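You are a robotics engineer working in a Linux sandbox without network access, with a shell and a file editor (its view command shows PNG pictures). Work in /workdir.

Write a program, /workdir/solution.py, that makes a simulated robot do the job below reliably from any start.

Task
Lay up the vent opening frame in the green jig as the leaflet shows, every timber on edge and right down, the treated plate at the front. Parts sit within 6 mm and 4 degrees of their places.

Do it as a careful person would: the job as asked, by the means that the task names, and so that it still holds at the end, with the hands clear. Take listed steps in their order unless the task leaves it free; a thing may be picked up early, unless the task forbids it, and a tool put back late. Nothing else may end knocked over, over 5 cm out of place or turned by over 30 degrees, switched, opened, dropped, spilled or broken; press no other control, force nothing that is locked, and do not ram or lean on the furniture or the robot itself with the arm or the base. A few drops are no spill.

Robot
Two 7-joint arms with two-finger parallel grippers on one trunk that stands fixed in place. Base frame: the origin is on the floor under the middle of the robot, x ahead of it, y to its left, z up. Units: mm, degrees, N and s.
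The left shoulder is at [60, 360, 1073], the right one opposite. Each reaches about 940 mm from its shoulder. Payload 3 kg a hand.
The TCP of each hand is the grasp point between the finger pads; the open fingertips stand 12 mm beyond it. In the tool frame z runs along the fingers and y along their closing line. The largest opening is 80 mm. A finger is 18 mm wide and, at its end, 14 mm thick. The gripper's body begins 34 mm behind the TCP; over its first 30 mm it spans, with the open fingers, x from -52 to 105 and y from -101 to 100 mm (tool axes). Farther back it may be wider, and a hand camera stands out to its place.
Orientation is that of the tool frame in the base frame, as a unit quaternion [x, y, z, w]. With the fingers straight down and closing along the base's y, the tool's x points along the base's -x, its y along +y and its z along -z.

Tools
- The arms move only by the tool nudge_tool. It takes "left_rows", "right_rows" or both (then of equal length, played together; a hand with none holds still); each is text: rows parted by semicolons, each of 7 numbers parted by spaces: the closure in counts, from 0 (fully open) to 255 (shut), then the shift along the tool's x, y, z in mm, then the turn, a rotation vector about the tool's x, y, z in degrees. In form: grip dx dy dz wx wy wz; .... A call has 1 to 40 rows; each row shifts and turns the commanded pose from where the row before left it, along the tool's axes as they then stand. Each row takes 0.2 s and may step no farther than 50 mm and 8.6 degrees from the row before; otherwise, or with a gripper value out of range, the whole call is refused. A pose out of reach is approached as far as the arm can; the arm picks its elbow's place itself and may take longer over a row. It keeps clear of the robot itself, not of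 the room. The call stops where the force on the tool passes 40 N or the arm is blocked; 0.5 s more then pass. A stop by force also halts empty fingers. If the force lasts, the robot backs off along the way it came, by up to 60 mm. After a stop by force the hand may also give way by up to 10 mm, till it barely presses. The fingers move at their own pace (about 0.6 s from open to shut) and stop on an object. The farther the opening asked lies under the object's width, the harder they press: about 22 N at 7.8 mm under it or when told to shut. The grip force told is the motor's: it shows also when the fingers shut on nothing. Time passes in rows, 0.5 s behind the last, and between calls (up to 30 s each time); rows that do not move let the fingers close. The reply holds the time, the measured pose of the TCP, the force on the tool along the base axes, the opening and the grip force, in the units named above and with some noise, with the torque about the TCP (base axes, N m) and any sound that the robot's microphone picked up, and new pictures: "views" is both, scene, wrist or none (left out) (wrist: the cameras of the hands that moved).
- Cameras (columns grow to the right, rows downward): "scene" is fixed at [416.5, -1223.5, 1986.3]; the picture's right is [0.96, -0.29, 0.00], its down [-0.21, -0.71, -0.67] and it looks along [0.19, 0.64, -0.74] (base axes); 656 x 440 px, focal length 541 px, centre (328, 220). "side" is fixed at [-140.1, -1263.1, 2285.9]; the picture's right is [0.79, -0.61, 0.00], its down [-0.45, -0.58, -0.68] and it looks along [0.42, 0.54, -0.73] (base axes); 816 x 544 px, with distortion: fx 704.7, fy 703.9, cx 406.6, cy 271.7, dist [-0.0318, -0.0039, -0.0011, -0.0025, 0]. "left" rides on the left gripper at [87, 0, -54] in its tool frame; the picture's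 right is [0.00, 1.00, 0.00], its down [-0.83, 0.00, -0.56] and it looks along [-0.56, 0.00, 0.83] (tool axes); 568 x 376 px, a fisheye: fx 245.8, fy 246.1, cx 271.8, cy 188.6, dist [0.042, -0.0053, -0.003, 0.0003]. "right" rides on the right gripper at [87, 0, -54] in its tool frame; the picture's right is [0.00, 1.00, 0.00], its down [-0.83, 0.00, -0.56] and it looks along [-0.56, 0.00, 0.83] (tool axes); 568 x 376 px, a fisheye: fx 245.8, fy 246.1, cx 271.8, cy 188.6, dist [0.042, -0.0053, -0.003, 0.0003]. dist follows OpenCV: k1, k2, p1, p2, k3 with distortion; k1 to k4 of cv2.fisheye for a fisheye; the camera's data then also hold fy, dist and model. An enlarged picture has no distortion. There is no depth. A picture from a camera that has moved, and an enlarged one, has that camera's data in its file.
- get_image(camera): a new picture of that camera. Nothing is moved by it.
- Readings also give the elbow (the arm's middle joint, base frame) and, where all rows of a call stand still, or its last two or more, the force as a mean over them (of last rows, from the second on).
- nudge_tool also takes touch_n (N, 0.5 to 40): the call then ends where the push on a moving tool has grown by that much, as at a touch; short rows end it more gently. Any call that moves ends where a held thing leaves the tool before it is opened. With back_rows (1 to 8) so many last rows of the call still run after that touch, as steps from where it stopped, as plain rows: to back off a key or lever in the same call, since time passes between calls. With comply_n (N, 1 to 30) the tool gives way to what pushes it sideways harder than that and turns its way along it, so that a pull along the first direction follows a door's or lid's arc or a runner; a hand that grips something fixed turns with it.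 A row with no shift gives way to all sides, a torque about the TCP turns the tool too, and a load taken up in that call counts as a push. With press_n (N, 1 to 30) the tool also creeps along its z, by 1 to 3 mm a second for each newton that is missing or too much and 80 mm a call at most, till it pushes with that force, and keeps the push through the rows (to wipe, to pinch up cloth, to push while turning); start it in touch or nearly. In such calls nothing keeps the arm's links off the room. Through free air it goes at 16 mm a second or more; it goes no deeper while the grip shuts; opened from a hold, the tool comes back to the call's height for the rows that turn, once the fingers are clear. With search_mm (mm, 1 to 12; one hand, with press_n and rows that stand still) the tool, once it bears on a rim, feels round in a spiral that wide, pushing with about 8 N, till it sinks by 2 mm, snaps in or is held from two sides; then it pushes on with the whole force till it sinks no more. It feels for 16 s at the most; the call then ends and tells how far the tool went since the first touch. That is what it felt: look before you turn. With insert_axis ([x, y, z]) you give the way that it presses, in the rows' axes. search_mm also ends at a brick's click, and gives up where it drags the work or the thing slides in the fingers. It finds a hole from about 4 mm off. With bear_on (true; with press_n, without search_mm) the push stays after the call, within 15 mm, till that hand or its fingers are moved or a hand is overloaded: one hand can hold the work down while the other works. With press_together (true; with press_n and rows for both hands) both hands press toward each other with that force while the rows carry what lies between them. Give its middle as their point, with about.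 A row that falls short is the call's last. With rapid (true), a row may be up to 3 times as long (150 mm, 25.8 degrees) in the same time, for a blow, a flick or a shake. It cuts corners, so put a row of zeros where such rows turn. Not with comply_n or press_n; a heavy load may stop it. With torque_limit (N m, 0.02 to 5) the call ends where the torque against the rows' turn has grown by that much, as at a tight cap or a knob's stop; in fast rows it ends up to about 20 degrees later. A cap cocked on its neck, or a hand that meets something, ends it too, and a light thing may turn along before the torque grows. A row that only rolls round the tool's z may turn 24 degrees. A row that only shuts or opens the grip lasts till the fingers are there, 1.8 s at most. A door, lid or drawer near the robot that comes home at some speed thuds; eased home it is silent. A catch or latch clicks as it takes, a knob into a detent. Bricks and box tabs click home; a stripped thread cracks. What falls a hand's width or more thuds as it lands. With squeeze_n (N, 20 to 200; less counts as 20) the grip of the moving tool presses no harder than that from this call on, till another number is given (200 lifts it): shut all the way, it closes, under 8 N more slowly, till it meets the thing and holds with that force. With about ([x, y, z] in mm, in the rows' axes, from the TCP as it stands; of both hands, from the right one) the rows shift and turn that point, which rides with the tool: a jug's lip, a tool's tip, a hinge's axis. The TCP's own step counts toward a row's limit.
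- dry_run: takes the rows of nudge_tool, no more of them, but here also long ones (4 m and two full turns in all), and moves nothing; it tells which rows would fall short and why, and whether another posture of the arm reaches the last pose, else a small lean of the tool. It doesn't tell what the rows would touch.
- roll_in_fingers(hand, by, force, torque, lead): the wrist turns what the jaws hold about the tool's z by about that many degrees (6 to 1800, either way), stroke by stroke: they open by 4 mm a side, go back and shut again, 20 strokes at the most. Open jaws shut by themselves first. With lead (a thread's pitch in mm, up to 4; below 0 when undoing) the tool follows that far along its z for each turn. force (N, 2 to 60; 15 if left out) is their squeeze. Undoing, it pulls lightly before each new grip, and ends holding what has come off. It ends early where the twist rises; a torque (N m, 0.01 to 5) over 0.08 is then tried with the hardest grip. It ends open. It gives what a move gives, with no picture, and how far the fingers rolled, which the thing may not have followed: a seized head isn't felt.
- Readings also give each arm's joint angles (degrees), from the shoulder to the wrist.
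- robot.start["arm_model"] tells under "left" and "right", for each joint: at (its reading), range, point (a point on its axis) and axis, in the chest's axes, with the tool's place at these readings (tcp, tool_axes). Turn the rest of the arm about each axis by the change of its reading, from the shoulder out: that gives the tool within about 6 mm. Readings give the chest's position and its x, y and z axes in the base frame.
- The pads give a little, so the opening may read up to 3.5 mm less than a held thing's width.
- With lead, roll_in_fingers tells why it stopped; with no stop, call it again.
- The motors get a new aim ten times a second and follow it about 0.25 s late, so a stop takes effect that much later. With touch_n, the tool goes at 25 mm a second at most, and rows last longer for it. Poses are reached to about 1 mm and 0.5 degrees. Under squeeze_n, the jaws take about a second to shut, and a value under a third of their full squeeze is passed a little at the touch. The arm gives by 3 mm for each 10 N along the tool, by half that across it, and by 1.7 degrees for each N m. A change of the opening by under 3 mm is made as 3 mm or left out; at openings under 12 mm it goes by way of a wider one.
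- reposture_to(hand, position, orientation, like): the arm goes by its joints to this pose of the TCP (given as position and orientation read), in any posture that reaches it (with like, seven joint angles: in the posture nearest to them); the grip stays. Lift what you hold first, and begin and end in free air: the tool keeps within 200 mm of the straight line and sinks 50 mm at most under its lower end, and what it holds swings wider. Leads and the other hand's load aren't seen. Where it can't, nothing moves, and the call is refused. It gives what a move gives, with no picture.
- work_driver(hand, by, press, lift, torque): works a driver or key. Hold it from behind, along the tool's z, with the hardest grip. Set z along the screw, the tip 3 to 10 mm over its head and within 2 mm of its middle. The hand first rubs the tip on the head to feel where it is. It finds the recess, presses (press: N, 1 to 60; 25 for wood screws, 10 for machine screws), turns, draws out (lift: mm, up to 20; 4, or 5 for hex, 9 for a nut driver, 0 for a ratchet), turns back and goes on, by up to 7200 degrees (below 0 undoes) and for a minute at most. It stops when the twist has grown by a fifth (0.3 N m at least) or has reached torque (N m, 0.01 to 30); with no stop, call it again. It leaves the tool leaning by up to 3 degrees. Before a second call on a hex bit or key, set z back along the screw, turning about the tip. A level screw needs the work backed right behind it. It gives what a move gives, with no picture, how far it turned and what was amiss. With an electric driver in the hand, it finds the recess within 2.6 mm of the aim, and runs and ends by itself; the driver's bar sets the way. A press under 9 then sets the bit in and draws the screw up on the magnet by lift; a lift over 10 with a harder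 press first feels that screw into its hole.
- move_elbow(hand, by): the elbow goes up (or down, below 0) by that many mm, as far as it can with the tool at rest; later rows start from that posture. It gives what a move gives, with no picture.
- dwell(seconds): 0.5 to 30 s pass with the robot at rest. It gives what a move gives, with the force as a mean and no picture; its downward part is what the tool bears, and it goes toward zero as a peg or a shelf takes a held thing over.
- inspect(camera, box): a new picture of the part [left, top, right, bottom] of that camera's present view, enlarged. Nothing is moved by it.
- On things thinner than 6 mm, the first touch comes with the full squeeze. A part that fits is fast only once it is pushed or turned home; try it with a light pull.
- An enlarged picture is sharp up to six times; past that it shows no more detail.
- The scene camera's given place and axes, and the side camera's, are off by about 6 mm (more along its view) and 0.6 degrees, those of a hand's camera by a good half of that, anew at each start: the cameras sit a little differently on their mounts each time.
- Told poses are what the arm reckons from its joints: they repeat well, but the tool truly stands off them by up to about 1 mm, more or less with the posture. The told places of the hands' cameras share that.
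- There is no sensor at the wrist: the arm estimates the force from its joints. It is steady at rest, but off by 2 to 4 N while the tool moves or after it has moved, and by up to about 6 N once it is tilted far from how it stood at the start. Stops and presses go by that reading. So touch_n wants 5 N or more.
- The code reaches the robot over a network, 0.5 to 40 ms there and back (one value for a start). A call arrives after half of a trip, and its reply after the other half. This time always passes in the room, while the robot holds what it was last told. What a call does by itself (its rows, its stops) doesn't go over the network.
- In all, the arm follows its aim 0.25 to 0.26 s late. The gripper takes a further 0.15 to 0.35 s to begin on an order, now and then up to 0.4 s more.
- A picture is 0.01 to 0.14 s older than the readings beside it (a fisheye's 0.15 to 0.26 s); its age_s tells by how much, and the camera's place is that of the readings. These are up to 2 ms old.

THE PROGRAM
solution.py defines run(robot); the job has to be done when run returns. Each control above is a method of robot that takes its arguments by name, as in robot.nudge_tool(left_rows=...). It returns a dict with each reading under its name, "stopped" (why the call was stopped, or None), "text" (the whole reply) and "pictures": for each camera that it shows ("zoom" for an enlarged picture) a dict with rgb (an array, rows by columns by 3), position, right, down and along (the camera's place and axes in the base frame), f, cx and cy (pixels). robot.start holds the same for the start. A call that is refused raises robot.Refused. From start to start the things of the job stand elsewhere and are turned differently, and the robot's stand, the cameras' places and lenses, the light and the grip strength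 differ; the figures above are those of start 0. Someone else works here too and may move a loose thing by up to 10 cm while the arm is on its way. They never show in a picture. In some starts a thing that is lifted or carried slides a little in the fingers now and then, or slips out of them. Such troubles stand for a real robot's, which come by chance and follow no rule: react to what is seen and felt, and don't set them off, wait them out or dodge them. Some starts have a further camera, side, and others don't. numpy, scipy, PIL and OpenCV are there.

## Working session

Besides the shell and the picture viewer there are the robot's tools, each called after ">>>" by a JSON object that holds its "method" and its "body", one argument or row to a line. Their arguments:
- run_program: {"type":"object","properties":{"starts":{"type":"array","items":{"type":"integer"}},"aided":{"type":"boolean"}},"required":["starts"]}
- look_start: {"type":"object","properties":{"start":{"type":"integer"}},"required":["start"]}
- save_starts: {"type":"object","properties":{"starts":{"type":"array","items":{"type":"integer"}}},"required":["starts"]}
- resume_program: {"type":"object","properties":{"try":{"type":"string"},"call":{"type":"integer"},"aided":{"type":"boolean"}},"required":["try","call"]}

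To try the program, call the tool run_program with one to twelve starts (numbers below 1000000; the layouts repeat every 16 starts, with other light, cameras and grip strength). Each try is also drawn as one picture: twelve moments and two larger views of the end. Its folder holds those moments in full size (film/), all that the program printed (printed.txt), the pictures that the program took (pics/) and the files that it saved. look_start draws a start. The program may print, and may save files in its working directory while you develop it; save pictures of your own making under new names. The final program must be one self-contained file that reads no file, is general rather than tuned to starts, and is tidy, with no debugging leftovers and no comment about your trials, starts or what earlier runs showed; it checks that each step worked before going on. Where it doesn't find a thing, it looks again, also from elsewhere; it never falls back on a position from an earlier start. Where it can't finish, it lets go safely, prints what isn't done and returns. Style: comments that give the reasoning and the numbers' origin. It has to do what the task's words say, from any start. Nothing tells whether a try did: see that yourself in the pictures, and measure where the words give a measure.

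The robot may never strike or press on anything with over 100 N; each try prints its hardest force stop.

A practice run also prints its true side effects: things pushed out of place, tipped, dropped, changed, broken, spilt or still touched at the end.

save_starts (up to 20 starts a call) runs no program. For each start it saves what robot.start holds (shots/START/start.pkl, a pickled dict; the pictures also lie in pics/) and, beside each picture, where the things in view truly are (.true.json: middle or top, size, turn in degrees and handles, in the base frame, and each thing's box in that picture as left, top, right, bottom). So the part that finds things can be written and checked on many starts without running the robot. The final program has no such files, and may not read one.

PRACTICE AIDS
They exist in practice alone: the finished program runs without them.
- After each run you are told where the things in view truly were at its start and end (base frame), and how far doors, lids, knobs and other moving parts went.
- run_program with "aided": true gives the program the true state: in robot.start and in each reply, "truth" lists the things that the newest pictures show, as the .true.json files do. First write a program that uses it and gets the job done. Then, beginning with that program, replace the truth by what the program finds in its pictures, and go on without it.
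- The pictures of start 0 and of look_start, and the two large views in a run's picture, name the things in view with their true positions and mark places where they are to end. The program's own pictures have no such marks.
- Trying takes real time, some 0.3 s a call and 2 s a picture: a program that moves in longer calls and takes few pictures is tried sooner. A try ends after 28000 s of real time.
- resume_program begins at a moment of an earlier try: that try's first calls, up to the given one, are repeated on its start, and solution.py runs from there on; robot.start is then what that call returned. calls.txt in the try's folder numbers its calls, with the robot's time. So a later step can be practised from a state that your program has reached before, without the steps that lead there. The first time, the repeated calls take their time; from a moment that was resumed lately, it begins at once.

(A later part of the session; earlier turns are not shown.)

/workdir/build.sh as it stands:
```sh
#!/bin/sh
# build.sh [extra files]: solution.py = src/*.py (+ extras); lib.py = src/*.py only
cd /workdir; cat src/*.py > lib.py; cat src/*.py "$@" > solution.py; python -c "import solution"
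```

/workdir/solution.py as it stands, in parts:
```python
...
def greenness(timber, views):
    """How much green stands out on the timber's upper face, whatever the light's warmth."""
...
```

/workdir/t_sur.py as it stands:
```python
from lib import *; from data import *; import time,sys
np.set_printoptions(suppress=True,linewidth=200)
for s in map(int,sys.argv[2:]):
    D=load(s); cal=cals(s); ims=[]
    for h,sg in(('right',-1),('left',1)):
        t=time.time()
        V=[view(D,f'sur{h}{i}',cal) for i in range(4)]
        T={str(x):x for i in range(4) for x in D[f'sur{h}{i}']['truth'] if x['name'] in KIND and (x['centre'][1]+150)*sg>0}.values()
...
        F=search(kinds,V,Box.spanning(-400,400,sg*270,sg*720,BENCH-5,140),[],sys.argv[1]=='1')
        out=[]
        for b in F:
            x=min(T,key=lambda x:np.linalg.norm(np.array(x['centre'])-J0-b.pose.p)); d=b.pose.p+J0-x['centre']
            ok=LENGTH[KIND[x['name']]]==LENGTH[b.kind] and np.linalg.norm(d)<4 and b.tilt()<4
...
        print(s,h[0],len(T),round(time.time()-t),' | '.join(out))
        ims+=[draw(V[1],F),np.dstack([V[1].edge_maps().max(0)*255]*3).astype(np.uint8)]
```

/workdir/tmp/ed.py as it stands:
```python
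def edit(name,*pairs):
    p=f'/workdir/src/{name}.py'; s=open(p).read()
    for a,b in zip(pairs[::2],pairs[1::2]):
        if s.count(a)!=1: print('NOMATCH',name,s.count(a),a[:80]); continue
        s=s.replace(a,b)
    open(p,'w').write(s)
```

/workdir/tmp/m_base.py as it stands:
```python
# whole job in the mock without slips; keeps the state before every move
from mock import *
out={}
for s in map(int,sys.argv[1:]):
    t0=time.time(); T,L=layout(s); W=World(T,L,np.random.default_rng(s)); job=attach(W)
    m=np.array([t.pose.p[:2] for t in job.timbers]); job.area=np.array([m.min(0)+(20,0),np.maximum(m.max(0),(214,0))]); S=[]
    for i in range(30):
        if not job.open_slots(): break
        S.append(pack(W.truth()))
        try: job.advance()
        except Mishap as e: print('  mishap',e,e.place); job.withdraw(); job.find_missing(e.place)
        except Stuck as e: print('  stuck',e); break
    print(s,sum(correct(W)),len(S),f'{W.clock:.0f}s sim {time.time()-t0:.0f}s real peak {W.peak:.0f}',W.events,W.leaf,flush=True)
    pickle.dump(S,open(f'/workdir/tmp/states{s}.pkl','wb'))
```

```bash
cd /workdir && cat src/g_job.py
```

```text
# ---------------------------------------------------------------- the job

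MOVES = 90                      # the most moves to make before giving up


def cheapest(moves):
    return min(filter(None, moves), key=lambda move: move.cost, default=None)


class Job:
    def __init__(self, robot):
        self.arms = [Arm(robot, "right"), Arm(robot, "left")]
        self.timbers = []       # those whose place is known, apart from one in a hand
        self.leaflet = None
        self.area = None        # corners of the part of the bench on which timbers stood
        self.parked = set()
        self.made = []          # for each move so far: the timber, the tool at it, and its goal
        self.unclear = []       # timbers that a close look failed to show
        self.lost = []          # where missing timbers were seen last
        self.stirred = None     # where a timber was lifted since the last search
        self.patience = 0       # the highest cost of a stroke that is still worth a try

    # ------------------------------------------------------------ moving about

    def height(self):
        """A height at which the empty hand clears everything, even with a lean."""
        return max([HIGH] + [t.heights()[1] for t in self.timbers]) + 55

    def park(self, arm):
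        """Takes the arm up and out to its side, where the other one never comes."""
        if arm not in self.parked:
            rest = arm.frame.inv() @ Pose(PARKING[arm.name], DOWN)
            try:
                arm.travel(rest, min(max(self.height(), arm.pose.p[2] + 40), rest.p[2]))
            except Mishap:
                if not arm.wound_up():
                    raise
            if arm.wound_up():
                arm.unwind()
            self.parked.add(arm)

    def use(self, arm):
        self.park(next(other for other in self.arms if other is not arm))
        if arm.wound_up():
            self.park(arm)
        self.parked.discard(arm)
        return arm

    def nearest(self, place):
        return min(self.arms, key=lambda arm: np.linalg.norm(arm.shoulder - place))

    def others(self, timber):
        return [t for t in self.timbers if t is not timber]

    def solids(self, timber=None):
        """All that the hand and this timber must keep clear of."""
        return FIXED + [self.leaflet] + self.others(timber)

    # ------------------------------------------------------------ getting to know the bench

    def find_jig(self, arm):
        """The jig's frame within some mm, from views down onto the bench."""
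        for x, y in ((560, -150), (560, 0), (560, -350), (680, -150)):
            R = DOWN @ turn(Y, 10)
            arm.travel(Pose(np.array([x, y, 1250]) - R @ MOUNT.p, R), 0)
            view = arm.picture()
            balance([view])
            frame = spot_jig(view, heights=range(740, 901, 20))
            if frame:
                return frame
        raise Stuck("the jig wasn't found")

    def calibrate(self, arm):
        """Fixes the jig's frame for this arm, and the error of its camera's mount.

        Views with the hand turned both ways tell the two apart; a touch gives the height.
        """
        views = []
        for x, y, z, twist, lean in ((-130, 60, 330, 0, 10), (-130, 150, 210, 0, 0),
                                     (-110, 90, 210, 90, 0), (-40, 170, 320, 90, 10),
                                     (30, 130, 300, 180, 5), (20, 150, 230, 180, 10)):
            R = turn(Z, -arm.side * twist) @ DOWN @ turn(Y, lean)
            arm.travel(Pose((x, arm.side * y, z) - R @ MOUNT.p, R), self.height())
            views.append(arm.picture())
        arm.cast = balance(views)
        rough = centre_on_paint(views, arm.frame)
        arm.frame, arm.error, _ = calibrate(views, rough, False)
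        above = Pose((16, arm.side * 110, RIM + TIP + 25), turn(Z, -arm.side * 90) @ DOWN)
        arm.opening = 0.0
        arm.travel(above, self.height())
        if not arm.feel(above.shifted(-50 * Z), force=7, step=2):
            raise Stuck("the jig's vent block wasn't felt where it was seen")
        arm.frame = arm.frame.shifted(Z * (arm.pose.p[2] - RIM - TIP))
        arm.frame, arm.error, miss = calibrate(views, arm.frame, True)
        arm.opening = 80.0
        arm.move(above.shifted(100 * Z))
        # A good fit misses by 0.3 pixels and agrees with the paint within 6 mm.
        if miss > 1.0 or abs(arm.frame.p - rough.p)[:2].max() > 12:
            raise Stuck("the jig's edges weren't made out")

    def missing(self):
        kinds = [slot.kind for slot in SLOTS]
        for timber in self.timbers:
            kinds.remove(timber.kind)
        return kinds

    def survey(self, arm):
        """Finds the timbers that stand on this arm's side of the jig."""
        eyes = [(x, arm.side * y, 390) for x, y in
                ((-150, 390), (20, 400), (70, 500), (20, 590), (-150, 570))]
        tops = lattice(range(-280, 361, 80), arm.side * np.arange(300, 681, 76), [BENCH + HIGH])
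        views = arm.scan(eyes, tops, self.height())
        region = Box.spanning(-400, 400, arm.side * 270, arm.side * 720, BENCH - 5, 140)
        self.timbers += search(self.missing(), views, region, self.timbers, False)

    def rescan(self, place):
        """Looks round a place, to check the timbers known there and find those that are missing."""
        arm = self.use(self.nearest(place))
        arm.opening = 80.0
        region = Box(Pose((*place[:2], 140)), (380, 380, 165))
        foot, span = place * (1, 1, 0), range(-270, 271, 90)
        eyes = [foot + (x, y, 400) for x, y in
                ((-110, -90), (50, -80), (-20, 0), (50, 80), (-110, 90))]
        points = foot + lattice(span, span, [HIGH])
        views = arm.scan(eyes, points[points[:, 0] > min(foot[0], -BOARD[0]) - 60], 320)
        doubted = [t for t in self.timbers if self.recheck(t, views) is False
                   or backing(t, views, JIG + self.others(t)) < -0.15]
        self.timbers = [t for t in self.timbers if t not in doubted]
        self.lost += doubted
        if self.missing():
            # The leaflet's drawings mustn't pass for timbers, but a timber may touch its rim.
            known = [Box(self.leaflet.pose, self.leaflet.half - (0, 25, 25)), *self.timbers]
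            self.timbers += search(self.missing(), views, region, known, True, self.lost)
        # One that was only covered by another is still where it was.
        for timber in self.lost:
            if timber.kind in self.missing() and gaps([timber], FIXED + self.timbers).min() > -5:
                covered = gaps([timber.shifted(40 * Z)], self.timbers).min() < -5
                if (covered or timber in doubted) and self.recheck(timber, views) is not False:
                    self.timbers.append(timber)
        self.lost = [t for t in self.lost if t.kind in self.missing() and t not in self.timbers]

    def recheck(self, timber, views):
        """Whether the views show the timber about where it was; None if they show too little."""
        blockers = JIG + self.others(timber)
        top = timber.corners()[np.argsort(timber.corners()[:, 2])[4:]]
        if (sum(view.shows(top, blockers) for view in views) > 1).sum() < 4:
            return None
        return self.refit(timber, views)

    def refit(self, timber, views):
        """Takes the timber's pose from the views, and tells whether they show it about there."""
        axis = abs(timber.pose.R[2]).argmax()
        free = [(axis + 1) % 3, (axis + 2) % 3, axis + 3] if timber.level() else range(6)
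        fitted, clarity = refine(timber, views, JIG + self.others(timber), (9, 6, 4, 2.5), free, 32)
        seen = bool(clarity > CLEAR and same_place(timber, fitted, 10))
        if seen:
            timber.pose = fitted.pose
        return seen

    def find_missing(self, place=None):
        """Looks at the place, then all over the bench, till all twelve timbers are known."""
        if place is not None:
            self.rescan(place)
        self.stirred = None
        places = [np.array([x, y, 0.0]) for x in (-100, 120) for y in range(-600, 601, 240)]
        places.sort(key=lambda other: np.linalg.norm(other - (0 if place is None else place)))
        for other in places:
            if self.missing():
                self.rescan(other)
        # A fallen timber may hide another, which will show when the first is moved.
        if self.missing() and all(t.tilt() < 6 and t.heights()[0] < 6 for t in self.timbers):
            raise Stuck("not found: " + ", ".join(self.missing()))

    # ------------------------------------------------------------ one timber

    def confirm(self, timber, views):
        """Makes sure of a timber before it is touched.

        One that isn't seen is searched for. If that finds it at the same place, its edges are
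        merely faint.
        """
        if not (self.refit(timber, views) or any(same_place(timber, t, 10) for t in self.unclear)):
            self.timbers.remove(timber)
            self.unclear.append(timber)
            raise Mishap("a timber isn't where it was", timber.pose.p)

    def close_views(self, arm, timber):
        """Views from above the timber's near end, and from both its sides if it doesn't stand."""
        top = timber.heights()[1]
        ends = timber.pose.apply(np.outer((-1, 1), X * timber.half[0])) + Z * timber.extent(Z) / 2
        end = min(ends, key=lambda point: np.linalg.norm(point - arm.shoulder))
        eyes = [np.array([*end[:2], top + 150])]
        if timber.tilt() > 0.5:
            across = unit(np.cross(Z, timber.pose.R[:, 0]))
            eyes += [timber.pose.p + 230 * Z + side * 70 * across for side in (-1, 1)]
        return [arm.look(eye, [end, timber.pose.p], self.height()) for eye in eyes]

    def pick(self, plan):
        """Looks at the timber closely and grips it."""
        arm, timber = self.use(plan.arm), plan.timber
        arm.opening = plan.grasp.opening
        views = self.close_views(arm, timber)
        self.refit(timber, views)
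        up = (timber.pose @ face_up(timber)[0]).R[:, 2]
        arm.travel(plan.contact().shifted(70 * up), self.height())
        self.confirm(timber, views + [arm.picture()])
        arm.move(plan.contact().shifted(40 * up))
        self.timbers.remove(timber)
        if arm.feel(plan.contact(), force=12):
            raise Mishap("the fingers met something", timber.pose.p)
        arm.take(timber)

    def carry(self, plan):
        """Takes the held timber to above its goal."""
        arm, timber = plan.arm, plan.arm.carried()
        # The planned route has margin enough for the few mm by which the grip may differ.
        way = (route(arm, timber, arm.held.pose.inv(), plan.goal, self.solids())
               or (timber.pose.shifted(Z * (plan.way[0].p - timber.pose.p)), *plan.way[1:]))
        arm.move(arm.holding(way[0]), step=20)
        arm.check_hold()
        arm.move(*map(arm.holding, way), step=22, spin=6)

    def set_down(self, plan):
        arm = plan.arm
        arm.check_hold()
        arm.move(arm.holding(plan.goal.shifted(16 * Z)), step=20)
        arm.feel(arm.holding(plan.goal.shifted(-3 * Z)), force=10, step=3)
        timber = arm.let_go(plan.grasp.opening)
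        self.timbers.append(timber.at(Pose([*timber.pose.p[:2], plan.goal.p[2]], plan.goal.R)))
        arm.move(arm.pose.shifted(60 * Z), step=15)

    def insert(self, plan):
        """Sets the timber in one end first, pushes that end home, and lowers the other.

        That finds the slot from 2.5 mm off lengthwise; sideways the chamfers guide it by 3 mm.
        """
        arm, slot = plan.arm, plan.slot
        opening = min(arm.held.extent(Y) + 10 + 3 * plan.roll, 80)
        snug = 0.0 if slot.tilt else 1.0     # a cripple stays pushed against the sole plate
        clear, deep, off = slot.entry + DIP + 4, slot.entry - DIP, -slot.aside
        shift = np.zeros(3)

        def at(*place):
            pose = slot.posed(plan.flip, plan.roll, *place)
            return arm.holding(pose.shifted(shift - plan.short * slot.home))

        for miss in (0, 2, -2, 0):
            shift = shift @ slot.toward * slot.toward + miss * slot.sideways
            arm.check_hold()
            arm.move(at(clear, -4, off, slot.tilt), step=15)
            stopped = arm.feel(at(deep, -4, off, slot.tilt), at(deep, 2.5, off, slot.tilt),
                               at(deep, 2.5, off, 0), at(deep - 5, snug, off, 0),
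                               at(deep - 8, snug, 0.5, 0), force=25, step=3, spin=0.6)
            swing = arm.check_hold(stopped)
            if abs(swing) > 2.5 and slot.tilt:
                # It has caught at one end, so it belongs nearer to the other, now lower one.
                shift -= 2 * slot.toward * np.sign(arm.carried().pose.R[:, 0] @ slot.toward
                                                   * arm.carried().pose.R[2, 0])
            elif not stopped:
                height = release_height(at(0, snug, 0.5), self.solids(), opening)
                if arm.feel(at(height or -1.5, snug, 0.5), force=18):
                    arm.check_hold(True)
                # A cripple isn't looked at in the fingers, so it may hang lower than reckoned.
                left = arm.carried().pose.p[2] - HIGH / 2 - height - plan.roll / 3
                if left < (22 if snug else 6):
                    break
            arm.move(arm.pose.shifted(Z * (clear - arm.carried().heights()[0])), step=10)
        else:
            raise Mishap(f"the {slot.kind} doesn't go into its place", slot.box.pose.p)
        timber = arm.let_go(opening)
        self.timbers.append(timber.at(slot.box.pose.shifted(-plan.short * slot.home)))
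        arm.move(arm.pose.shifted(60 * Z), step=15)
        if not plan.short:
            self.examine(arm, self.timbers[-1])

    def reach_in(self, stroke, start):
        """Takes the shut fingers down to where a stroke starts."""
        arm = self.use(stroke.arm)
        arm.opening = 0.0
        clear = max(stroke.timber.heights()[1], HIGH) + TIP + 15
        arm.travel(start.shifted(Z * max(clear - start.p[2], 10)), self.height())
        if arm.feel(start, force=12):
            raise Mishap("the fingers met something", stroke.timber.pose.p)
        return arm

    def push_home(self, stroke, slot):
        """Slides a timber against what it is to lie beside."""
        arm = self.reach_in(stroke, stroke.path[0])
        arm.feel(stroke.path[-1], force=16, step=3)
        back = arm.pose.shifted(-6 * slot.home)
        arm.move(back, back.shifted(90 * Z), step=15)
        arm.opening, stroke.timber.pose = 80.0, slot.box.pose
        self.examine(arm, stroke.timber)

    def stroke(self, stroke):
        """Tips or slides a timber, and looks what has come of it."""
        arm, timber, planned = self.use(stroke.arm), stroke.timber, stroke.timber.pose
        arm.opening = 80.0
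        self.confirm(timber, self.close_views(arm, timber))
        start, touch, *rest = (timber.pose @ planned.inv() @ pose for pose in stroke.path)
        self.reach_in(stroke, start)
        way = unit(touch.p - start.p)
        if arm.feel(touch.shifted(4 * way), force=5, step=2):
            rest = [pose.shifted(way * ((arm.pose.p - touch.p) @ way)) for pose in rest]
        if stroke.press:
            arm.play([np.zeros(6)] * 3 + arm.rows(rest, 4, 2), press_n=stroke.press)
        else:
            arm.play(arm.rows(rest, 3, 2))
        arm.play(arm.rows([arm.pose.shifted(100 * Z)], 12, 2))
        self.find_missing(stroke.end())

    def examine(self, arm, timber):
        """Measures from both sides how a timber has come to rest in its slot."""
        middle, across = timber.pose.p * (1, 1, 0), timber.pose.R[:, 1]
        top = timber.corners()[1::2]
        height = HIGH + max(170, 1.1 * timber.half[0])
        eyes = [middle + side * 60 * across + height * Z for side in (-1, 1)]
        views = [arm.look(eye, top, self.height()) for eye in eyes]
        blockers = JIG + self.others(timber)
        fitted, clarity = refine(timber, views, blockers, (5, 4, 2.5), (0, 1, 2, 4, 5), 32)
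        if clarity < CLEAR or not any(slot.holds(fitted) for slot in SLOTS):
            self.timbers.remove(timber)
            self.lost.append(timber)
            raise Mishap("a timber doesn't sit as it should", timber.pose.p)
        timber.pose = Pose([*fitted.pose.p[:2], HIGH / 2], turn(Z, fitted.pose.heading()))

    # ------------------------------------------------------------ the order of work

    def loose(self):
        return [t for t in self.timbers if not any(slot.holds(t) for slot in SLOTS)]

    def open_slots(self):
        return [slot for slot in SLOTS if not any(map(slot.holds, self.timbers))]

    def worn(self, move):
        """An extra cost for a move like one made before, so that others get a turn."""
        tool, end = move.contact(), move.end()
        return sum(45 * np.exp(-np.linalg.norm(tool.p - made.p) / 100
                               - np.linalg.norm(tool.R - made.R) / 2
                               - np.linalg.norm(end - ended) / 40)
                   for timber, made, ended in self.made
                   if timber.kind == move.timber.kind and same_place(timber, move.timber, 30))

    def best_carry(self, plans, solids, useful=lambda plan: True):
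        """The cheapest useful plan for which there is a route; a high route costs more."""
        best = None
        plans = [plan._replace(cost=plan.cost + worn) for plan in plans
                 if (worn := self.worn(plan)) < self.patience + 40]
        for plan in sorted(plans, key=lambda plan: plan.cost)[:60]:
            if best and plan.cost >= best.cost - 5:
                break
            way = route(plan.arm, plan.timber, plan.grasp.tool, plan.goal, solids)
            if way and useful(plan):
                cost = plan.cost + 0.5 * max(way[0].p[2] - 1.5 * HIGH - HEADROOM, 0)
                best = plan._replace(cost=cost, way=way) if not best or cost < best.cost else best
        return best

    def best_stroke(self, strokes, *how):
        """The cheapest of these strokes that keeps the timber on the bench and off the leaflet."""
        def astray(timber):
            low, high = self.area + ((-20, -40), (20, 40))
            return (np.linalg.norm(timber.pose.p[:2] - np.clip(timber.pose.p[:2], low, high))
                    + max(15 - gaps([timber], [self.leaflet]).min(), 0))

        best = cheapest(stroke._replace(cost=stroke.cost + self.worn(stroke))
                        for arm in self.arms for stroke in strokes(arm, *how)
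                        if astray(stroke.sweep[-1]) <= astray(stroke.timber))
        return best if best and best.cost < self.patience else None

    def slot_plans(self, timber, slots, solids):
        if timber.tilt() < 55:
            for arm in self.arms:
                options = grasps(arm, timber, solids)
                for slot in slots:
                    yield from into_slot(arm, timber, options, slot, solids)

    def put_aside(self, timber, solids, keep, helper, useful=lambda spot: True, stand=False):
        """A plan to put the timber down on a useful spot outside the room that is to be kept.

        To stand a cripple up, the hand leans by 45 degrees one way, and then the other.
        """
        leans = (-45, 45) if stand else LEANS
        options = [(arm, grasps(arm, timber, solids, leans)) for arm in self.arms]
        if not any(found for _, found in options):
            return None
        after = timber.at(Pose(timber.pose.p)) if stand else timber
        spots = free_spots(after, solids + keep, self.area, helper)
        plans = [plan for arm, found in options
                 for plan in onto_spots(arm, timber, found, spots, solids)]
        return self.best_carry(plans, solids, lambda plan: useful(timber.at(plan.goal)))

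    def tipping(self, timber, solids):
        """A move that stands a fallen timber up. Only a cripple fits the jaws as it lies."""
        if timber.kind == "cripple":
            return self.put_aside(timber, solids, FRAME, self.nearest(timber.pose.p), stand=True)
        return self.best_stroke(tippings, timber, solids)

    def direct(self, timber, slots, solids, keep):
        """A move that takes the timber to one of the slots or, with none, out of the way."""
        if slots:
            return self.best_carry(self.slot_plans(timber, slots, solids), solids)
        return self.put_aside(timber, solids, keep, self.nearest(timber.pose.p))

    def indirect(self, timber, slots, solids, keep):
        """A move that leads to a direct one: to stand the timber up, hand it over or slide it."""
        def grip(spot):
            return cheapest(Carry(grasp.cost, arm, spot, grasp, spot.pose)
                            for arm in self.arms for grasp in grasps(arm, spot, solids)[:1])

        def useful(spot):
            if fallen:
                return self.tipping(spot, solids)
            return any(self.slot_plans(spot, slots, solids))

        gripped = grip(timber)
        fallen = timber.tilt() > 55 or (timber.tilt() > 6 and not gripped)
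        if fallen and (move := self.tipping(timber, solids)):
            return move
        if gripped:
            helper = self.nearest((slots[0].box if slots else timber).pose.p)
            return slots and self.put_aside(timber, solids, keep, helper, useful)
        for slot in slots:
            # It is dragged 8 mm farther, as the arm gives.
            if (off := slot.overhang(timber)) and (move := self.best_stroke(
                    drags, timber, -np.sign(off) * slot.toward, abs(off) + 8, solids)):
                return move
        tries = []
        for way, travel in sorted(shifts(timber, solids), key=lambda shift: shift[1]):
            # A standing timber would topple if it were dragged sideways by its top.
            slide = pushes if not fallen and timber.extent(way) < HIGH * 1.5 else drags
            move = self.best_stroke(slide, timber, way, travel, solids)
            if move:
                after = timber.shifted((travel - 2) * way)
                later = grip(after) or (fallen and self.tipping(after, solids))
                if later:
                    return move._replace(later=later.room())
                tries.append(move._replace(cost=move.cost + 0.1 * np.linalg.norm(
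                    after.pose.p - self.nearest(after.pose.p).shoulder)))
        # As a last resort any slide will do, best toward the robot: it may settle another way.
        return cheapest(tries) if self.patience > 100 else None

    def solve(self, timbers, slots, keep, busy=()):
        """The next move for one of the timbers, or else for the fewest that are in its way."""
        targets = timbers + [slot.box for slot in slots]
        near = [t for t in self.loose() if t not in busy and gaps([t], targets).min() < 110]
        near.sort(key=lambda t: gaps([t], targets).min())
        sets = [list(some) for size in range(4) for some in itertools.combinations(near[:6], size)]
        wedged = set()          # those for which no way out has been found
        for gone, method in itertools.product(sets, (self.direct, self.indirect)):
            move = wedged.isdisjoint(gone) and cheapest(
                method(t, slots, [s for s in self.solids(t) if s not in gone], keep)
                for t in timbers if t not in gone)
            if move and gone:
                # One that hinders from outside the move's room mustn't end up where it is now.
                room = move.room() + [t for t in gone if gaps([t], move.room()).min() > 10]
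                move = self.solve(gone, [], keep + room, [*busy, move.timber])
                wedged.update(gone)
            if move:
                return move
        return None

    def next_move(self):
        """What to do toward filling a slot of the leaflet's next step, and the slot for a push."""
        waiting = self.open_slots()
        slots = [slot for slot in waiting if slot.step == waiting[0].step]
        for slot, timber in itertools.product(SLOTS, self.timbers):
            short = slot.lacks(timber)
            # It is pushed 3 mm past its place, to take up the play of the joints behind it.
            if short and (slot in waiting and timber in self.loose() or slot.holds(timber)
                          and gaps([timber], [s.shaft for s in slots]).min() < -2.5):
                stroke = self.best_stroke(pushes, timber, slot.home, short + 3, self.solids(timber))
                if stroke:
                    return stroke, slot
        # What has fallen into the jig is seen to first, before it is built in.
        shafts = [slot.shaft for slot in waiting]
        for timber in sorted(self.loose(), key=lambda t: -t.heights()[1]):
            fallen_in = timber.tilt() > 6 and gaps([timber], FRAME).min() < 0
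            if fallen_in or gaps([timber], shafts).min() < -2.5:
                move = (timber.kind == slots[0].kind and self.solve([timber], slots, shafts)
                        or self.solve([timber], [], shafts))
                if move:
                    return move, None
        # A cripple far back takes a leaning hand, for which the finished frame leaves no room.
        for timber in self.loose():
            if timber.kind == "cripple" and not any(
                    grasps(arm, timber, FIXED + FRAME) for arm in self.arms):
                move = timber.tilt() < 6 and self.direct(timber, [], self.solids(timber), FRAME)
                if move:
                    return move, None
        return self.solve([t for t in self.loose() if t.kind == slots[0].kind], slots, shafts), None

    def advance(self):
        for timber in self.timbers:
            timber.pose = upright(timber)
        for self.patience in (50, 95, 200):
            move, slot = self.next_move()
            if move:
                break
            if self.stirred is not None:
                raise Mishap("others may have shifted where a timber was lifted", self.stirred)
        else:
            raise Stuck(f"no {self.open_slots()[0].kind} can be got to its place")
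        self.made.append((move.timber.at(move.timber.pose), move.contact(), move.end()))
        if slot:
            self.push_home(move, slot)
        elif isinstance(move, Stroke):
            self.stroke(move)
        else:
            self.pick(move)
            self.carry(move)
            (self.insert if move.slot else self.set_down)(move)
            self.stirred = move.contact().p
            if self.missing():
                self.find_missing(self.stirred)

    def put_back(self, arm):
        """Puts a timber that is still in the hand on a free spot, or else straight down."""
        timber, solids = arm.carried(), self.solids()
        grasp = Grasp(0, arm.held.pose.inv(), min(arm.width + 14, 80))
        spots = free_spots(timber, solids + FRAME, self.area, arm)
        plan = self.best_carry(onto_spots(arm, timber, [grasp], spots, solids), solids)
        with contextlib.suppress(Mishap):
            if plan:
                self.carry(plan)
                self.set_down(plan)
        if arm.held:
            arm.feel(arm.pose.shifted(Z * (BENCH - 3 - arm.carried().heights()[0])), force=10)
            arm.held = None

    def withdraw(self):
        """After a mishap: frees the hand at work and takes it up."""
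        for arm in self.arms:
            if arm not in self.parked:
                if arm.held:
                    self.put_back(arm)
                if arm.opening == 0 and arm.width > 5:
                    arm.grip(min(arm.width + 10, 80))
                arm.play(arm.rows([arm.pose.shifted(Z * max(200 - arm.pose.p[2], 20))], 15, 5))

    def get_ready(self):
        """Finds the jig, the leaflet and the timbers."""
        right, left = self.arms
        right.frame = left.frame = self.find_jig(self.use(right))
        for arm in self.arms:
            arm.frame = right.frame
            self.calibrate(self.use(arm))
            self.survey(arm)
        behind = lattice((250, 450), (-220, 50, 320), (0, 150))
        self.leaflet = find_leaflet(left.scan([(-80, 200, 400), (-80, 0, 400)], behind, 200))
        self.find_missing()
        middles = np.array([t.pose.p[:2] for t in self.timbers])
        # The bench bears wherever a timber's middle was, and as far back as the jig goes.
        self.area = np.array([middles.min(0) + (20, 0), np.maximum(middles.max(0), (BOARD[0], 0))])

    def work(self):
        """Fills the slots, which takes 17 to 19 moves when nothing goes wrong."""
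        doubt = None            # a place to look at before going on
        for _ in range(MOVES):
            try:
                if doubt is not None:
                    self.withdraw()
                    self.find_missing(doubt)
                    doubt = None
                if not self.open_slots():
                    return
                self.advance()
            except Mishap as mishap:
                print("Looking again, as", mishap)
                doubt = mishap.place
        raise Stuck("too many moves have failed")


def run(robot):
    job = Job(robot)
    troubles = (Stuck, Mishap, robot.Refused)
    try:
        job.get_ready()
        job.work()
    except troubles as trouble:
        print("Stopped, as", trouble)
        with contextlib.suppress(*troubles):
            job.withdraw()
    for arm in job.arms:
        with contextlib.suppress(*troubles):
            job.park(arm)
    if job.open_slots():
        print("Not in place:", ", ".join(slot.kind for slot in job.open_slots()))
    else:
        print("The frame is laid up.")
```

```bash
cd /workdir && sed -n 285,350p src/d_timbers.py; cat tmp/col3.py; cat tmp/dbg.py
```

```text
def choose(candidates, kinds, views, known, props):
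    """The best supported set of candidates that can all be there at once, and at rest.

    The props are timbers that may still be there, covered by what has fallen on them.
    """
    # Treated wood has a greenness of 0.12 and more, plain wood of 0.04 at the most. A timber
    # has paint on 0.02 of it at the most; a box made of the jig's edges has it on 0.2 and more.
    candidates = [t for t in candidates if paint_on(t, views, JIG + known) < 0.08
                  and (greenness(t, views) > 0.08) == (t.kind == "sole plate")]

    def worth(timber, others):
        if gaps([timber], FIXED + others).min() < -5:
            return 0.0
        earned = backing(timber, views, JIG + others) * (1.0 if timber.level() else 0.9)
        # One that seems to float must be very clear: it may rest on one that isn't found yet.
        return earned - 0.25 * (earned > BACKED and not at_rest(timber, [*FIXED, *others, *props]))

    def greedy(power):
        found, total, rest = [], 0.0, candidates
        while True:
            taken = [t.kind for t in found]
            rest = [t for t in rest if taken.count(t.kind) < kinds.count(t.kind)]
            worths = np.array([worth(t, known + found) for t in rest])
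            sizes = np.array([girth(t.kind) for t in rest])
            ranks = worths * sizes ** power * (worths > BACKED)
            if not ranks.any():
                return total, found
            found.append(rest.pop(ranks.argmax()))
            total += (worths * sizes)[ranks.argmax()]

    # Longest first may join two timbers into one; clearest first may take a part for the whole.
    return max(greedy(1), greedy(0), key=lambda result: result[0])[1]


def search(kinds, views, region, known, fallen, doubted=()):
    """Finds timbers of these kinds in the region: standing on the bench or, if fallen, anyhow."""
    hunches = [*doubted, *by_outline(kinds, views, region)]
    if fallen:
        hunches += by_edges(kinds, views, region, known)
    candidates = [timber for guess in hunches for timber in fits(guess, views, known)]
    return choose(candidates, kinds, views, known, doubted)


def colours_at(points, views, blockers=()):
    return np.concatenate([view.hues(points)[view.shows(points, blockers)] for view in views])


def greenness(timber, views):
    """How much green stands out on the timber's upper face, whatever the light's warmth."""
    axis = abs(timber.pose.R[2]).argmax()
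    points = np.outer(np.linspace(-0.8, 0.8, 15) * timber.half[0], X)
    points[:, axis] = timber.half[axis] * np.sign(timber.pose.R[2, axis])
    colours = colours_at(timber.pose.apply(points), views)
    return np.median(colours @ (-0.5, 1, -0.5)) if len(colours) else 0.0


def paint_on(timber, views, blockers):
    """On how much of the timber's faces the views show the jig instead."""
    spread = (-1, -0.6, 0, 0.6, 1)
    points = lattice((-1, *np.linspace(-0.8, 0.8, 9), 1), spread, spread)
    points = timber.pose.apply(points[(abs(points) == 1).sum(1) == 1] * timber.half)
    colours = colours_at(points, views, [timber, *blockers])
    return painted(colours).sum() / (len(colours) + 1)

import sys; sys.path.insert(0,'/workdir')
import numpy as np, lib, rv, glob, os, pickle
from lib import *
np.set_printoptions(suppress=True,linewidth=200,precision=1)
os.chdir('/workdir'); T0=np.array((711,-150,818)); part=int(sys.argv[1])
def tinted(v,g):
    v.log=np.log(np.clip((np.exp(v.log)-12)*np.exp(g),0,255)+12).astype(np.float32); return v
for k,f in enumerate(sorted(glob.glob('runs/04[4-9]*/dbg.pkl'))):
    if k%2!=part: continue
    d=os.path.dirname(f); r=rv.Run(d)
    if len(r.files)!=len(r.views): continue
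    g=np.array([[0,0,0],[.2,0,-.15],[-.2,0,.15],[0,-.08,0],[0,.08,0]][k//2%5 if '85' not in d else 0]); o=[d[5:],g]
    v=tinted(r.view(0),g); balance([v]); fr=spot_jig(v,range(740,901,20)); o.append(fr and fr.p-T0)
    idx=[i for i,v in enumerate(r.views) if 'calibrate' in v['stack']]; sv=[i for i,v in enumerate(r.views) if 'survey' in v['stack']]
    if len(idx)==12 and '046_start65' not in d:
        T=r.timbers(r.states[0]['n']); G={True:[],False:[]}; P=[]
        for h in (0,1):
            V=[tinted(r.view(i),g) for i in idx[6*h:6*h+6]]; cast=balance(V); o.append(centre_on_paint(V,fr).p-T0)
            S=[tinted(r.view(i),g) for i in sv[5*h:5*h+5]]
            for s in S: s.cast=cast
            for t in T:
                if (t.pose.p[1]>0)==h: G[t.kind=='sole plate'].append(greenness(t,S)); P.append(paint_on(t,S,JIG))
        L=[tinted(r.view(i),g) for i in (sv[-1]+1,sv[-1]+2)]
        for s in L: s.cast=cast
        o+= [f'green {max(G[False]):.2f} {G[True][0]:.2f} paint {max(P):.2f} leaf',find_leaflet(L).pose.p-r.states[0]['leaflet'][0]]
    print(*o,flush=True)


# ======== development wrapper (not part of the solution)
import pickle as _pk, time as _tm, sys as _sys, traceback as _tb
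np.set_printoptions(suppress=True, linewidth=220, precision=1)
_K={'treated sole plate':'sole plate','top plate':'top plate','king stud':'king stud','header piece':'header','jack stud':'jack stud','cripple block':'cripple','rough sill':'sill'}
_S={'truth':[],'clock':0,'n':0,'views':[],'short':[],'job':None,'states':[]}
def log(*a,short=False):
    t=' '.join(str(x) for x in a)
    with open('log.txt','a') as f: f.write(f"{_S['n']:4d} {_S['clock']:5.0f} {t}\n")
    if short: _S['short'].append(f"[{_S['n']}] {t}")
class _Proxy:
    def __init__(s,r): s._r=r; s.start=r.start; s.Refused=r.Refused; _S['truth']=r.start.get('truth',[])
    def __getattr__(s,name):
        def call(**k):
            _S['n']+=1
            r=getattr(s._r,name)(**k)
            if r.get('truth'): _S['truth']=r['truth']
            _S['clock']=r.get('clock',_S['clock']); _S['reply']=r
            for h in('left','right'):
                j=r.get(h+'_joint angles')
                if j is not None and (h+'_rows' in k or k.get('hand')==h):
                    w=max(abs(j[0]),abs(j[2]),abs(j[4]))
                    if abs(w-_S.get(h,0))>20 and max(w,_S.get(h,0))>70 or name=='reposture_to': log('   joints',name[:5],h,np.round(j),np.round(r[h+'_position']))
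                    if abs(w-_S.get(h,0))>20: _S[h]=w
            if r.get('stopped'): log('   stop:',r['stopped'][:110], np.array(r.get('left_wrist_force' if 'left_rows' in k else 'right_wrist_force')))
            if 'out of reach' in r.get('text',''): log('   SHORT',[l for l in r['text'].split('\n') if 'out of reach' in l][0][-90:],short=True)
            snd=[l for l in r.get('text','').split('\n') if 'thud' in l or 'sound' in l.lower()]
            if snd: log('   sound:',snd[0][:100])
            return r
        return call
def _true(t):
    c=[x for x in _S['truth'] if _K.get(x['name'])==t.kind]
    if not c: return ''
    x=min(c,key=lambda x:np.linalg.norm(np.array(x['centre'])-(710,-150,818)-t.pose.p))
    d=t.pose.p-(np.array(x['centre'])-(710,-150,818))
    return f"err {d} yaw {(t.pose.heading()-x['yaw']+90)%180-90:.1f} truetilt {x['tilt']}"
def _show(t): return f"{t.kind} {t.pose.p} h{t.pose.heading():.1f} t{t.tilt():.1f} {_true(t)}"
def _wrap(owner,name,before=None,after=None):
    f=getattr(owner,name) if not isinstance(owner,dict) else owner[name]
    def g(*a,**k):
        if before: before(*a,**k)
        r=f(*a,**k)
        if after: after(r,*a,**k)
        return r
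    if isinstance(owner,dict): owner[name]=g
    else: setattr(owner,name,g)
def _view(r,self,picture,tcp,opening,frame=Pose(),error=np.zeros(6)):
    st=[f.name for f in _tb.extract_stack() if f.name not in('g','<listcomp>','<genexpr>')]
    _S['views'].append(dict(n=_S['n'],meta={k:v for k,v in picture.items() if k!='rgb'},tcp=np.array(tcp),opening=opening,frame=(frame.p,frame.R),error=np.array(error),stack=st[-7:-1],truth=_S['truth']))
_wrap(View,'__init__',after=_view)
def _state(job):
    _S['states'].append(dict(n=_S['n'],timbers=[(t.kind,t.pose.p,t.pose.R) for t in job.timbers],truth=_S['truth'],arms={a.name:(a.frame.p,a.frame.R,a.error,a.aim.p,a.aim.R,a.opening) for a in job.arms},leaflet=job.leaflet and (job.leaflet.pose.p,job.leaflet.pose.R,job.leaflet.half),area=job.area,parked=[a.name for a in job.parked]))
_wrap(Job,'__init__',after=lambda r,j,*a:_S.update(job=j))
_wrap(Job,'advance',before=_state)
_wrap(Job,'calibrate',after=lambda r,j,a:log('cal',a.name,a.frame.p,round(a.frame.heading(),2),a.error))
_wrap(Job,'survey',after=lambda r,j,a:[log('  seen',_show(t)) for t in j.timbers if t.pose.p[1]*a.side>0])
_wrap(globals(),'find_leaflet',after=lambda r,*a:log('leaflet',(r.pose@Pose((-30,0,0))).apply([(0,210,-148),(0,-210,-148)])[:,:2].round().tolist()))
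def _pick(j,p):
    g=p.grasp.tool; M=g.R if g.R[1,1]>0 else turn(Z,180)@g.R
    log(f"PICK {p.arm.name} {_show(p.timber)} d{44.5-g.p[2]:.0f} L{turn_of(DOWN@M)[1]:.0f} u{g.p[0]:.0f} o{p.grasp.opening:.0f} r{p.roll} -> {'slot' if p.slot else 'bench'} {p.goal.p}")
_wrap(Job,'pick',before=_pick)
def _kind(m): return 'drag' if m.press else 'push' if len(m.path)==3 else 'lever' if len(m.path)>9 else 'rake'
_wrap(Job,'stroke',before=lambda j,m:log(f"STROKE {m.arm.name} {_kind(m)} cost {m.cost:.0f} {_show(m.timber)} from {m.path[1].p} to {m.path[-1].p}"))
_wrap(Job,'push_home',before=lambda j,m,s:log(f"HOME {m.arm.name} {_show(m.timber)}"))
# forced drops: the fingers open at a chance moment of a carry
def _carry(j,p):
    _S['drop']=None
    if _S['drops']>0 and _S['rng'].random()<_S['chance'].get(p.timber.kind,_S['chance']['']):
        a,b=p.timber.pose.p,p.goal.p; _S['drop']=(p.arm,np.linalg.norm((a-b)[:2])*_S['rng'].uniform(0.02,0.8),b); _S['drops']-=1
_wrap(Job,'carry',before=_carry,after=lambda *a:_S.update(drop=None))
_play=Arm.play
def _dropping(arm,rows,**k):
    d=_S.get('drop')
    if d and d[0] is arm and arm.held:
        aim=arm.aim
        for i,row in enumerate(rows):
            aim=aim.nudged(row)
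            if np.linalg.norm(((arm.frame.inv()@aim@arm.held.pose).p-d[2])[:2])<d[1]:
                _S['drop']=None; text=arm.words(rows[:i+4])[arm.name+'_rows'].split('; ')[-40:]
                if i+4>40: _play(arm,rows[:i-36]); text=arm.words(rows[i-36:i+4])[arm.name+'_rows'].split('; '); rows=rows[i-36:]; i=36
                c=round(255*(1-min(arm.width+12,80)/80))
                text=[t if n<max(i-2,0) else str(c)+t[3:] for n,t in enumerate(text)]
                arm.read(arm.robot.nudge_tool(**{arm.name+'_rows':'; '.join(text)})); arm.aim=Pose(arm.told.p,arm.told.R)
                place,arm.held=arm.carried().pose.p,None
                raise Mishap('FORCED drop',place)
    return _play(arm,rows,**k)
Arm.play=_dropping
# a timber that is believed to be elsewhere stands for one that has been moved
def _moved(j,p):
    if _S['moves']>0 and _S['rng'].random()<0.2 and p.timber.tilt()<1 and p.timber.pose.p[2]<30:
        for _ in range(50):
            by=np.append(_S['rng'].uniform(-1,1,2),0)*_S['rng'].choice([20,70]); t=p.timber.shifted(by)
            if gaps([t],JIG+j.others(p.timber)).min()>3: log('FAKE move',by,short=True); p.timber.pose=t.pose; _S['moves']-=1; return
_wrap(Job,'pick',before=_moved)
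_S.update(drops=0,moves=0,chance={'':0.35})
_wrap(Arm,'take',after=lambda r,a,t:log('  took',a.width,_S['reply'].get(a.name+'_finger_force'),_show(a.carried())))
_wrap(globals(),'in_fingers',after=lambda r,h,v,*a:log(f"  hold slide {(h.pose.p-r[0].pose.p)@h.pose.R[:,2]:.1f} swing {turn_of(r[0].pose.R@h.pose.R.T)[1]:.1f} score {r[1]:.2f}"))
_wrap(Arm,'feel',after=lambda r,a,*p,**k:log('  feel',r,'tcp',a.pose.p,'F',a.force,_show(a.carried()) if a.held else ''))
def _refine(r,t,v,b=(),spans=None,free=None,most=16):
    who=_sys._getframe(2).f_code.co_name
    if who=='examine': log('  exam',_show(r[0]),f'clarity {r[1]:.2f}')
    if who=='refit' and (len(v)<5 or r[1]<0.3): log('  fit',len(v),_show(r[0]),f'clarity {r[1]:.2f}')
_wrap(globals(),'refine',after=_refine)
_wrap(Job,'rescan',before=lambda j,p:(_state(j),log('RESCAN',p,j.missing())),after=lambda r,j,p:([log('  loose',_show(t)) for t in j.loose() if not t.level() or t.tilt()>1 or t.pose.p[2]>28 or not any(k==t.kind and np.linalg.norm(p-t.pose.p)<3 for k,p,R in _S['states'][-1]['timbers'])],log('  missing',j.missing())))
_wrap(Mishap,'__init__',before=lambda m,why,place:log('MISHAP',why,np.round(place),short=True))
_wrap(Stuck,'__init__',before=lambda m,*a:log('STUCK',*a,short=True))
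_run=run
def run(robot):
    t0=_tm.time(); _S['rng']=np.random.default_rng(int(abs(robot.start['left_position'][0])*100)+_S.get('seed',0))
    try: _run(_Proxy(robot))
    except Exception: log('CRASH',_tb.format_exc()[-900:],short=True)
    _state(_S['job'])
    _pk.dump({k:_S[k] for k in('views','states')},open('dbg.pkl','wb'))
    log('END',f"{_tm.time()-t0:.0f}s real, {len(_S['views'])} views, open {len(_S['job'].open_slots())}",short=True)
    print('\n'.join(_S['short'][-8:]))
```

```bash
cd /workdir/tmp && export OMP_NUM_THREADS=1 && (time python m_base.py 2 13) 2>&1 | tail -20; cp keep/states*.pkl . ; cd .. && (time python t_sur.py 0 0 3 9 13) 2>&1 | tail -30
```

```text
2 12 18 666s sim 56s real peak 10 [] 0
13 12 19 694s sim 52s real peak 14 [] 0

real	1m48.708s
user	1m48.371s
sys	0m0.058s
0 r 6 6 top 0.80 | hea 0.85 | kin 0.84 | sil 0.68 | cri 0.88 | cri 0.75
0 l 6 6 sol 0.79 | hea 0.84 | kin 0.81 | jac 0.76 | jac 0.63 | cri 0.85
3 r 6 6 top 0.76 | hea 0.86 | kin 0.82 | sil 0.67 | cri 0.75 | cri 0.75
3 l 6 5 sol 0.71 | hea 0.81 | kin 0.72 | jac 0.70 | jac 0.64 | cri 0.79
9 r 6 5 top 0.85 | hea 0.82 | kin 0.84 | sil 0.66 | cri 0.87 | cri 0.80
9 l 6 6 kin 0.85 | cri 0.79 | hea 0.80 | jac 0.68 | sol 0.67 | jac 0.60
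13 r 6 6 hea 0.87 | kin 0.87 | cri 0.85 | top 0.78 | cri 0.76 | sil 0.70
13 l 6 5 sol 0.79 | hea 0.84 | kin 0.76 | jac 0.78 | jac 0.68 | cri 0.84

real	0m45.526s
user	0m46.180s
sys	0m0.971s
```

```bash
cd /workdir/tmp && python - <<'E'
from ed import edit
edit('d_timbers', 'greenness of 0.12 and more', 'greenness of 0.10 and more', '(greenness(t, views) > 0.08)', '(greenness(t, views) > 0.07)')
E
cd .. && ./build.sh && grep -n "greenness" solution.py; cat t_sur.py | tail -20; ls shots | tr '\n' ' '; ls shots/1000 shots/1000/pics
```

```text
766:    # Treated wood has a greenness of 0.10 and more, plain wood of 0.04 at the most. A timber
769:                  and (greenness(t, views) > 0.07) == (t.kind == "sole plate")]
808:def greenness(timber, views):
from lib import *; from data import *; import time,sys
np.set_printoptions(suppress=True,linewidth=200)
for s in map(int,sys.argv[2:]):
    D=load(s); cal=cals(s); ims=[]
    for h,sg in(('right',-1),('left',1)):
        t=time.time()
        V=[view(D,f'sur{h}{i}',cal) for i in range(4)]
        T={str(x):x for i in range(4) for x in D[f'sur{h}{i}']['truth'] if x['name'] in KIND and (x['centre'][1]+150)*sg>0}.values()
        kinds=["sole plate","top plate",'king stud','king stud','header','header','jack stud','jack stud','cripple','cripple','cripple','sill']
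        F=search(kinds,V,Box.spanning(-400,400,sg*270,sg*720,BENCH-5,140),[],sys.argv[1]=='1')
        out=[]
        for b in F:
            x=min(T,key=lambda x:np.linalg.norm(np.array(x['centre'])-J0-b.pose.p)); d=b.pose.p+J0-x['centre']
            ok=LENGTH[KIND[x['name']]]==LENGTH[b.kind] and np.linalg.norm(d)<4 and b.tilt()<4
            out.append(f"{b.kind[:3]} {backing(b,V,JIG+[f for f in F if f is not b]):.2f}"+('' if ok else f" BAD{d.round()} t{b.tilt():.0f}"))
        print(s,h[0],len(T),round(time.time()-t),' | '.join(out))
        ims+=[draw(V[1],F),np.dstack([V[1].edge_maps().max(0)*255]*3).astype(np.uint8)]

0 1 10 1000 1001 1002 1003 1004 1005 1006 1007 1008 1009 1010 1011 1012 1013 1014 1015 1016 1017 1018 1019 11 12 13 14 15 2 3 4 5 6 7 8 9 shots/1000:
pics
start.pkl

shots/1000/pics:
000_left.json
000_left.png
000_left.true.json
000_right.json
000_right.png
000_right.true.json
000_scene.json
000_scene.png
000_scene.true.json
000_side.json
000_side.png
000_side.true.json
```

>>> {"method": "save_starts", "body": {
  "starts": [1020,1021,1022,1023,1024,1025,1026,1027,1028,1029,1030,1031,1032,1033,1034,1035,1036,1037,1038,1039]
}}

```text
shots/1020: start.pkl, pics/000_scene.true.json, pics/000_right.true.json, pics/000_left.true.json, pics/000_side.true.json
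shots/1021: start.pkl, pics/000_scene.true.json, pics/000_right.true.json, pics/000_left.true.json, pics/000_side.true.json
shots/1022: start.pkl, pics/000_scene.true.json, pics/000_right.true.json, pics/000_left.true.json, pics/000_side.true.json
shots/1023: start.pkl, pics/000_scene.true.json, pics/000_right.true.json, pics/000_left.true.json, pics/000_side.true.json
shots/1024: start.pkl, pics/000_scene.true.json, pics/000_right.true.json, pics/000_left.true.json, pics/000_side.true.json
shots/1025: start.pkl, pics/000_scene.true.json, pics/000_right.true.json, pics/000_left.true.json, pics/000_side.true.json
shots/1026: start.pkl, pics/000_scene.true.json, pics/000_right.true.json, pics/000_left.true.json, pics/000_side.true.json
shots/1027: start.pkl, pics/000_scene.true.json, pics/000_right.true.json, pics/000_left.true.json, pics/000_side.true.json
shots/1028: start.pkl, pics/000_scene.true.json, pics/000_right.true.json, pics/000_left.true.json, pics/000_side.true.json
shots/1029: start.pkl, pics/000_scene.true.json, pics/000_right.true.json, pics/000_left.true.json, pics/000_side.true.json
shots/1030: start.pkl, pics/000_scene.true.json, pics/000_right.true.json, pics/000_left.true.json, pics/000_side.true.json
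shots/1031: start.pkl, pics/000_scene.true.json, pics/000_right.true.json, pics/000_left.true.json, pics/000_side.true.json
shots/1032: start.pkl, pics/000_scene.true.json, pics/000_right.true.json, pics/000_left.true.json, pics/000_side.true.json
shots/1033: start.pkl, pics/000_scene.true.json, pics/000_right.true.json, pics/000_left.true.json, pics/000_side.true.json
shots/1034: start.pkl, pics/000_scene.true.json, pics/000_right.true.json, pics/000_left.true.json, pics/000_side.true.json
shots/1035: start.pkl, pics/000_scene.true.json, pics/000_right.true.json, pics/000_left.true.json, pics/000_side.true.json
shots/1036: start.pkl, pics/000_scene.true.json, pics/000_right.true.json, pics/000_left.true.json, pics/000_side.true.json
shots/1037: start.pkl, pics/000_scene.true.json, pics/000_right.true.json, pics/000_left.true.json, pics/000_side.true.json
shots/1038: start.pkl, pics/000_scene.true.json, pics/000_right.true.json, pics/000_left.true.json, pics/000_side.true.json
shots/1039: start.pkl, pics/000_scene.true.json, pics/000_right.true.json, pics/000_left.true.json, pics/000_side.true.json
```

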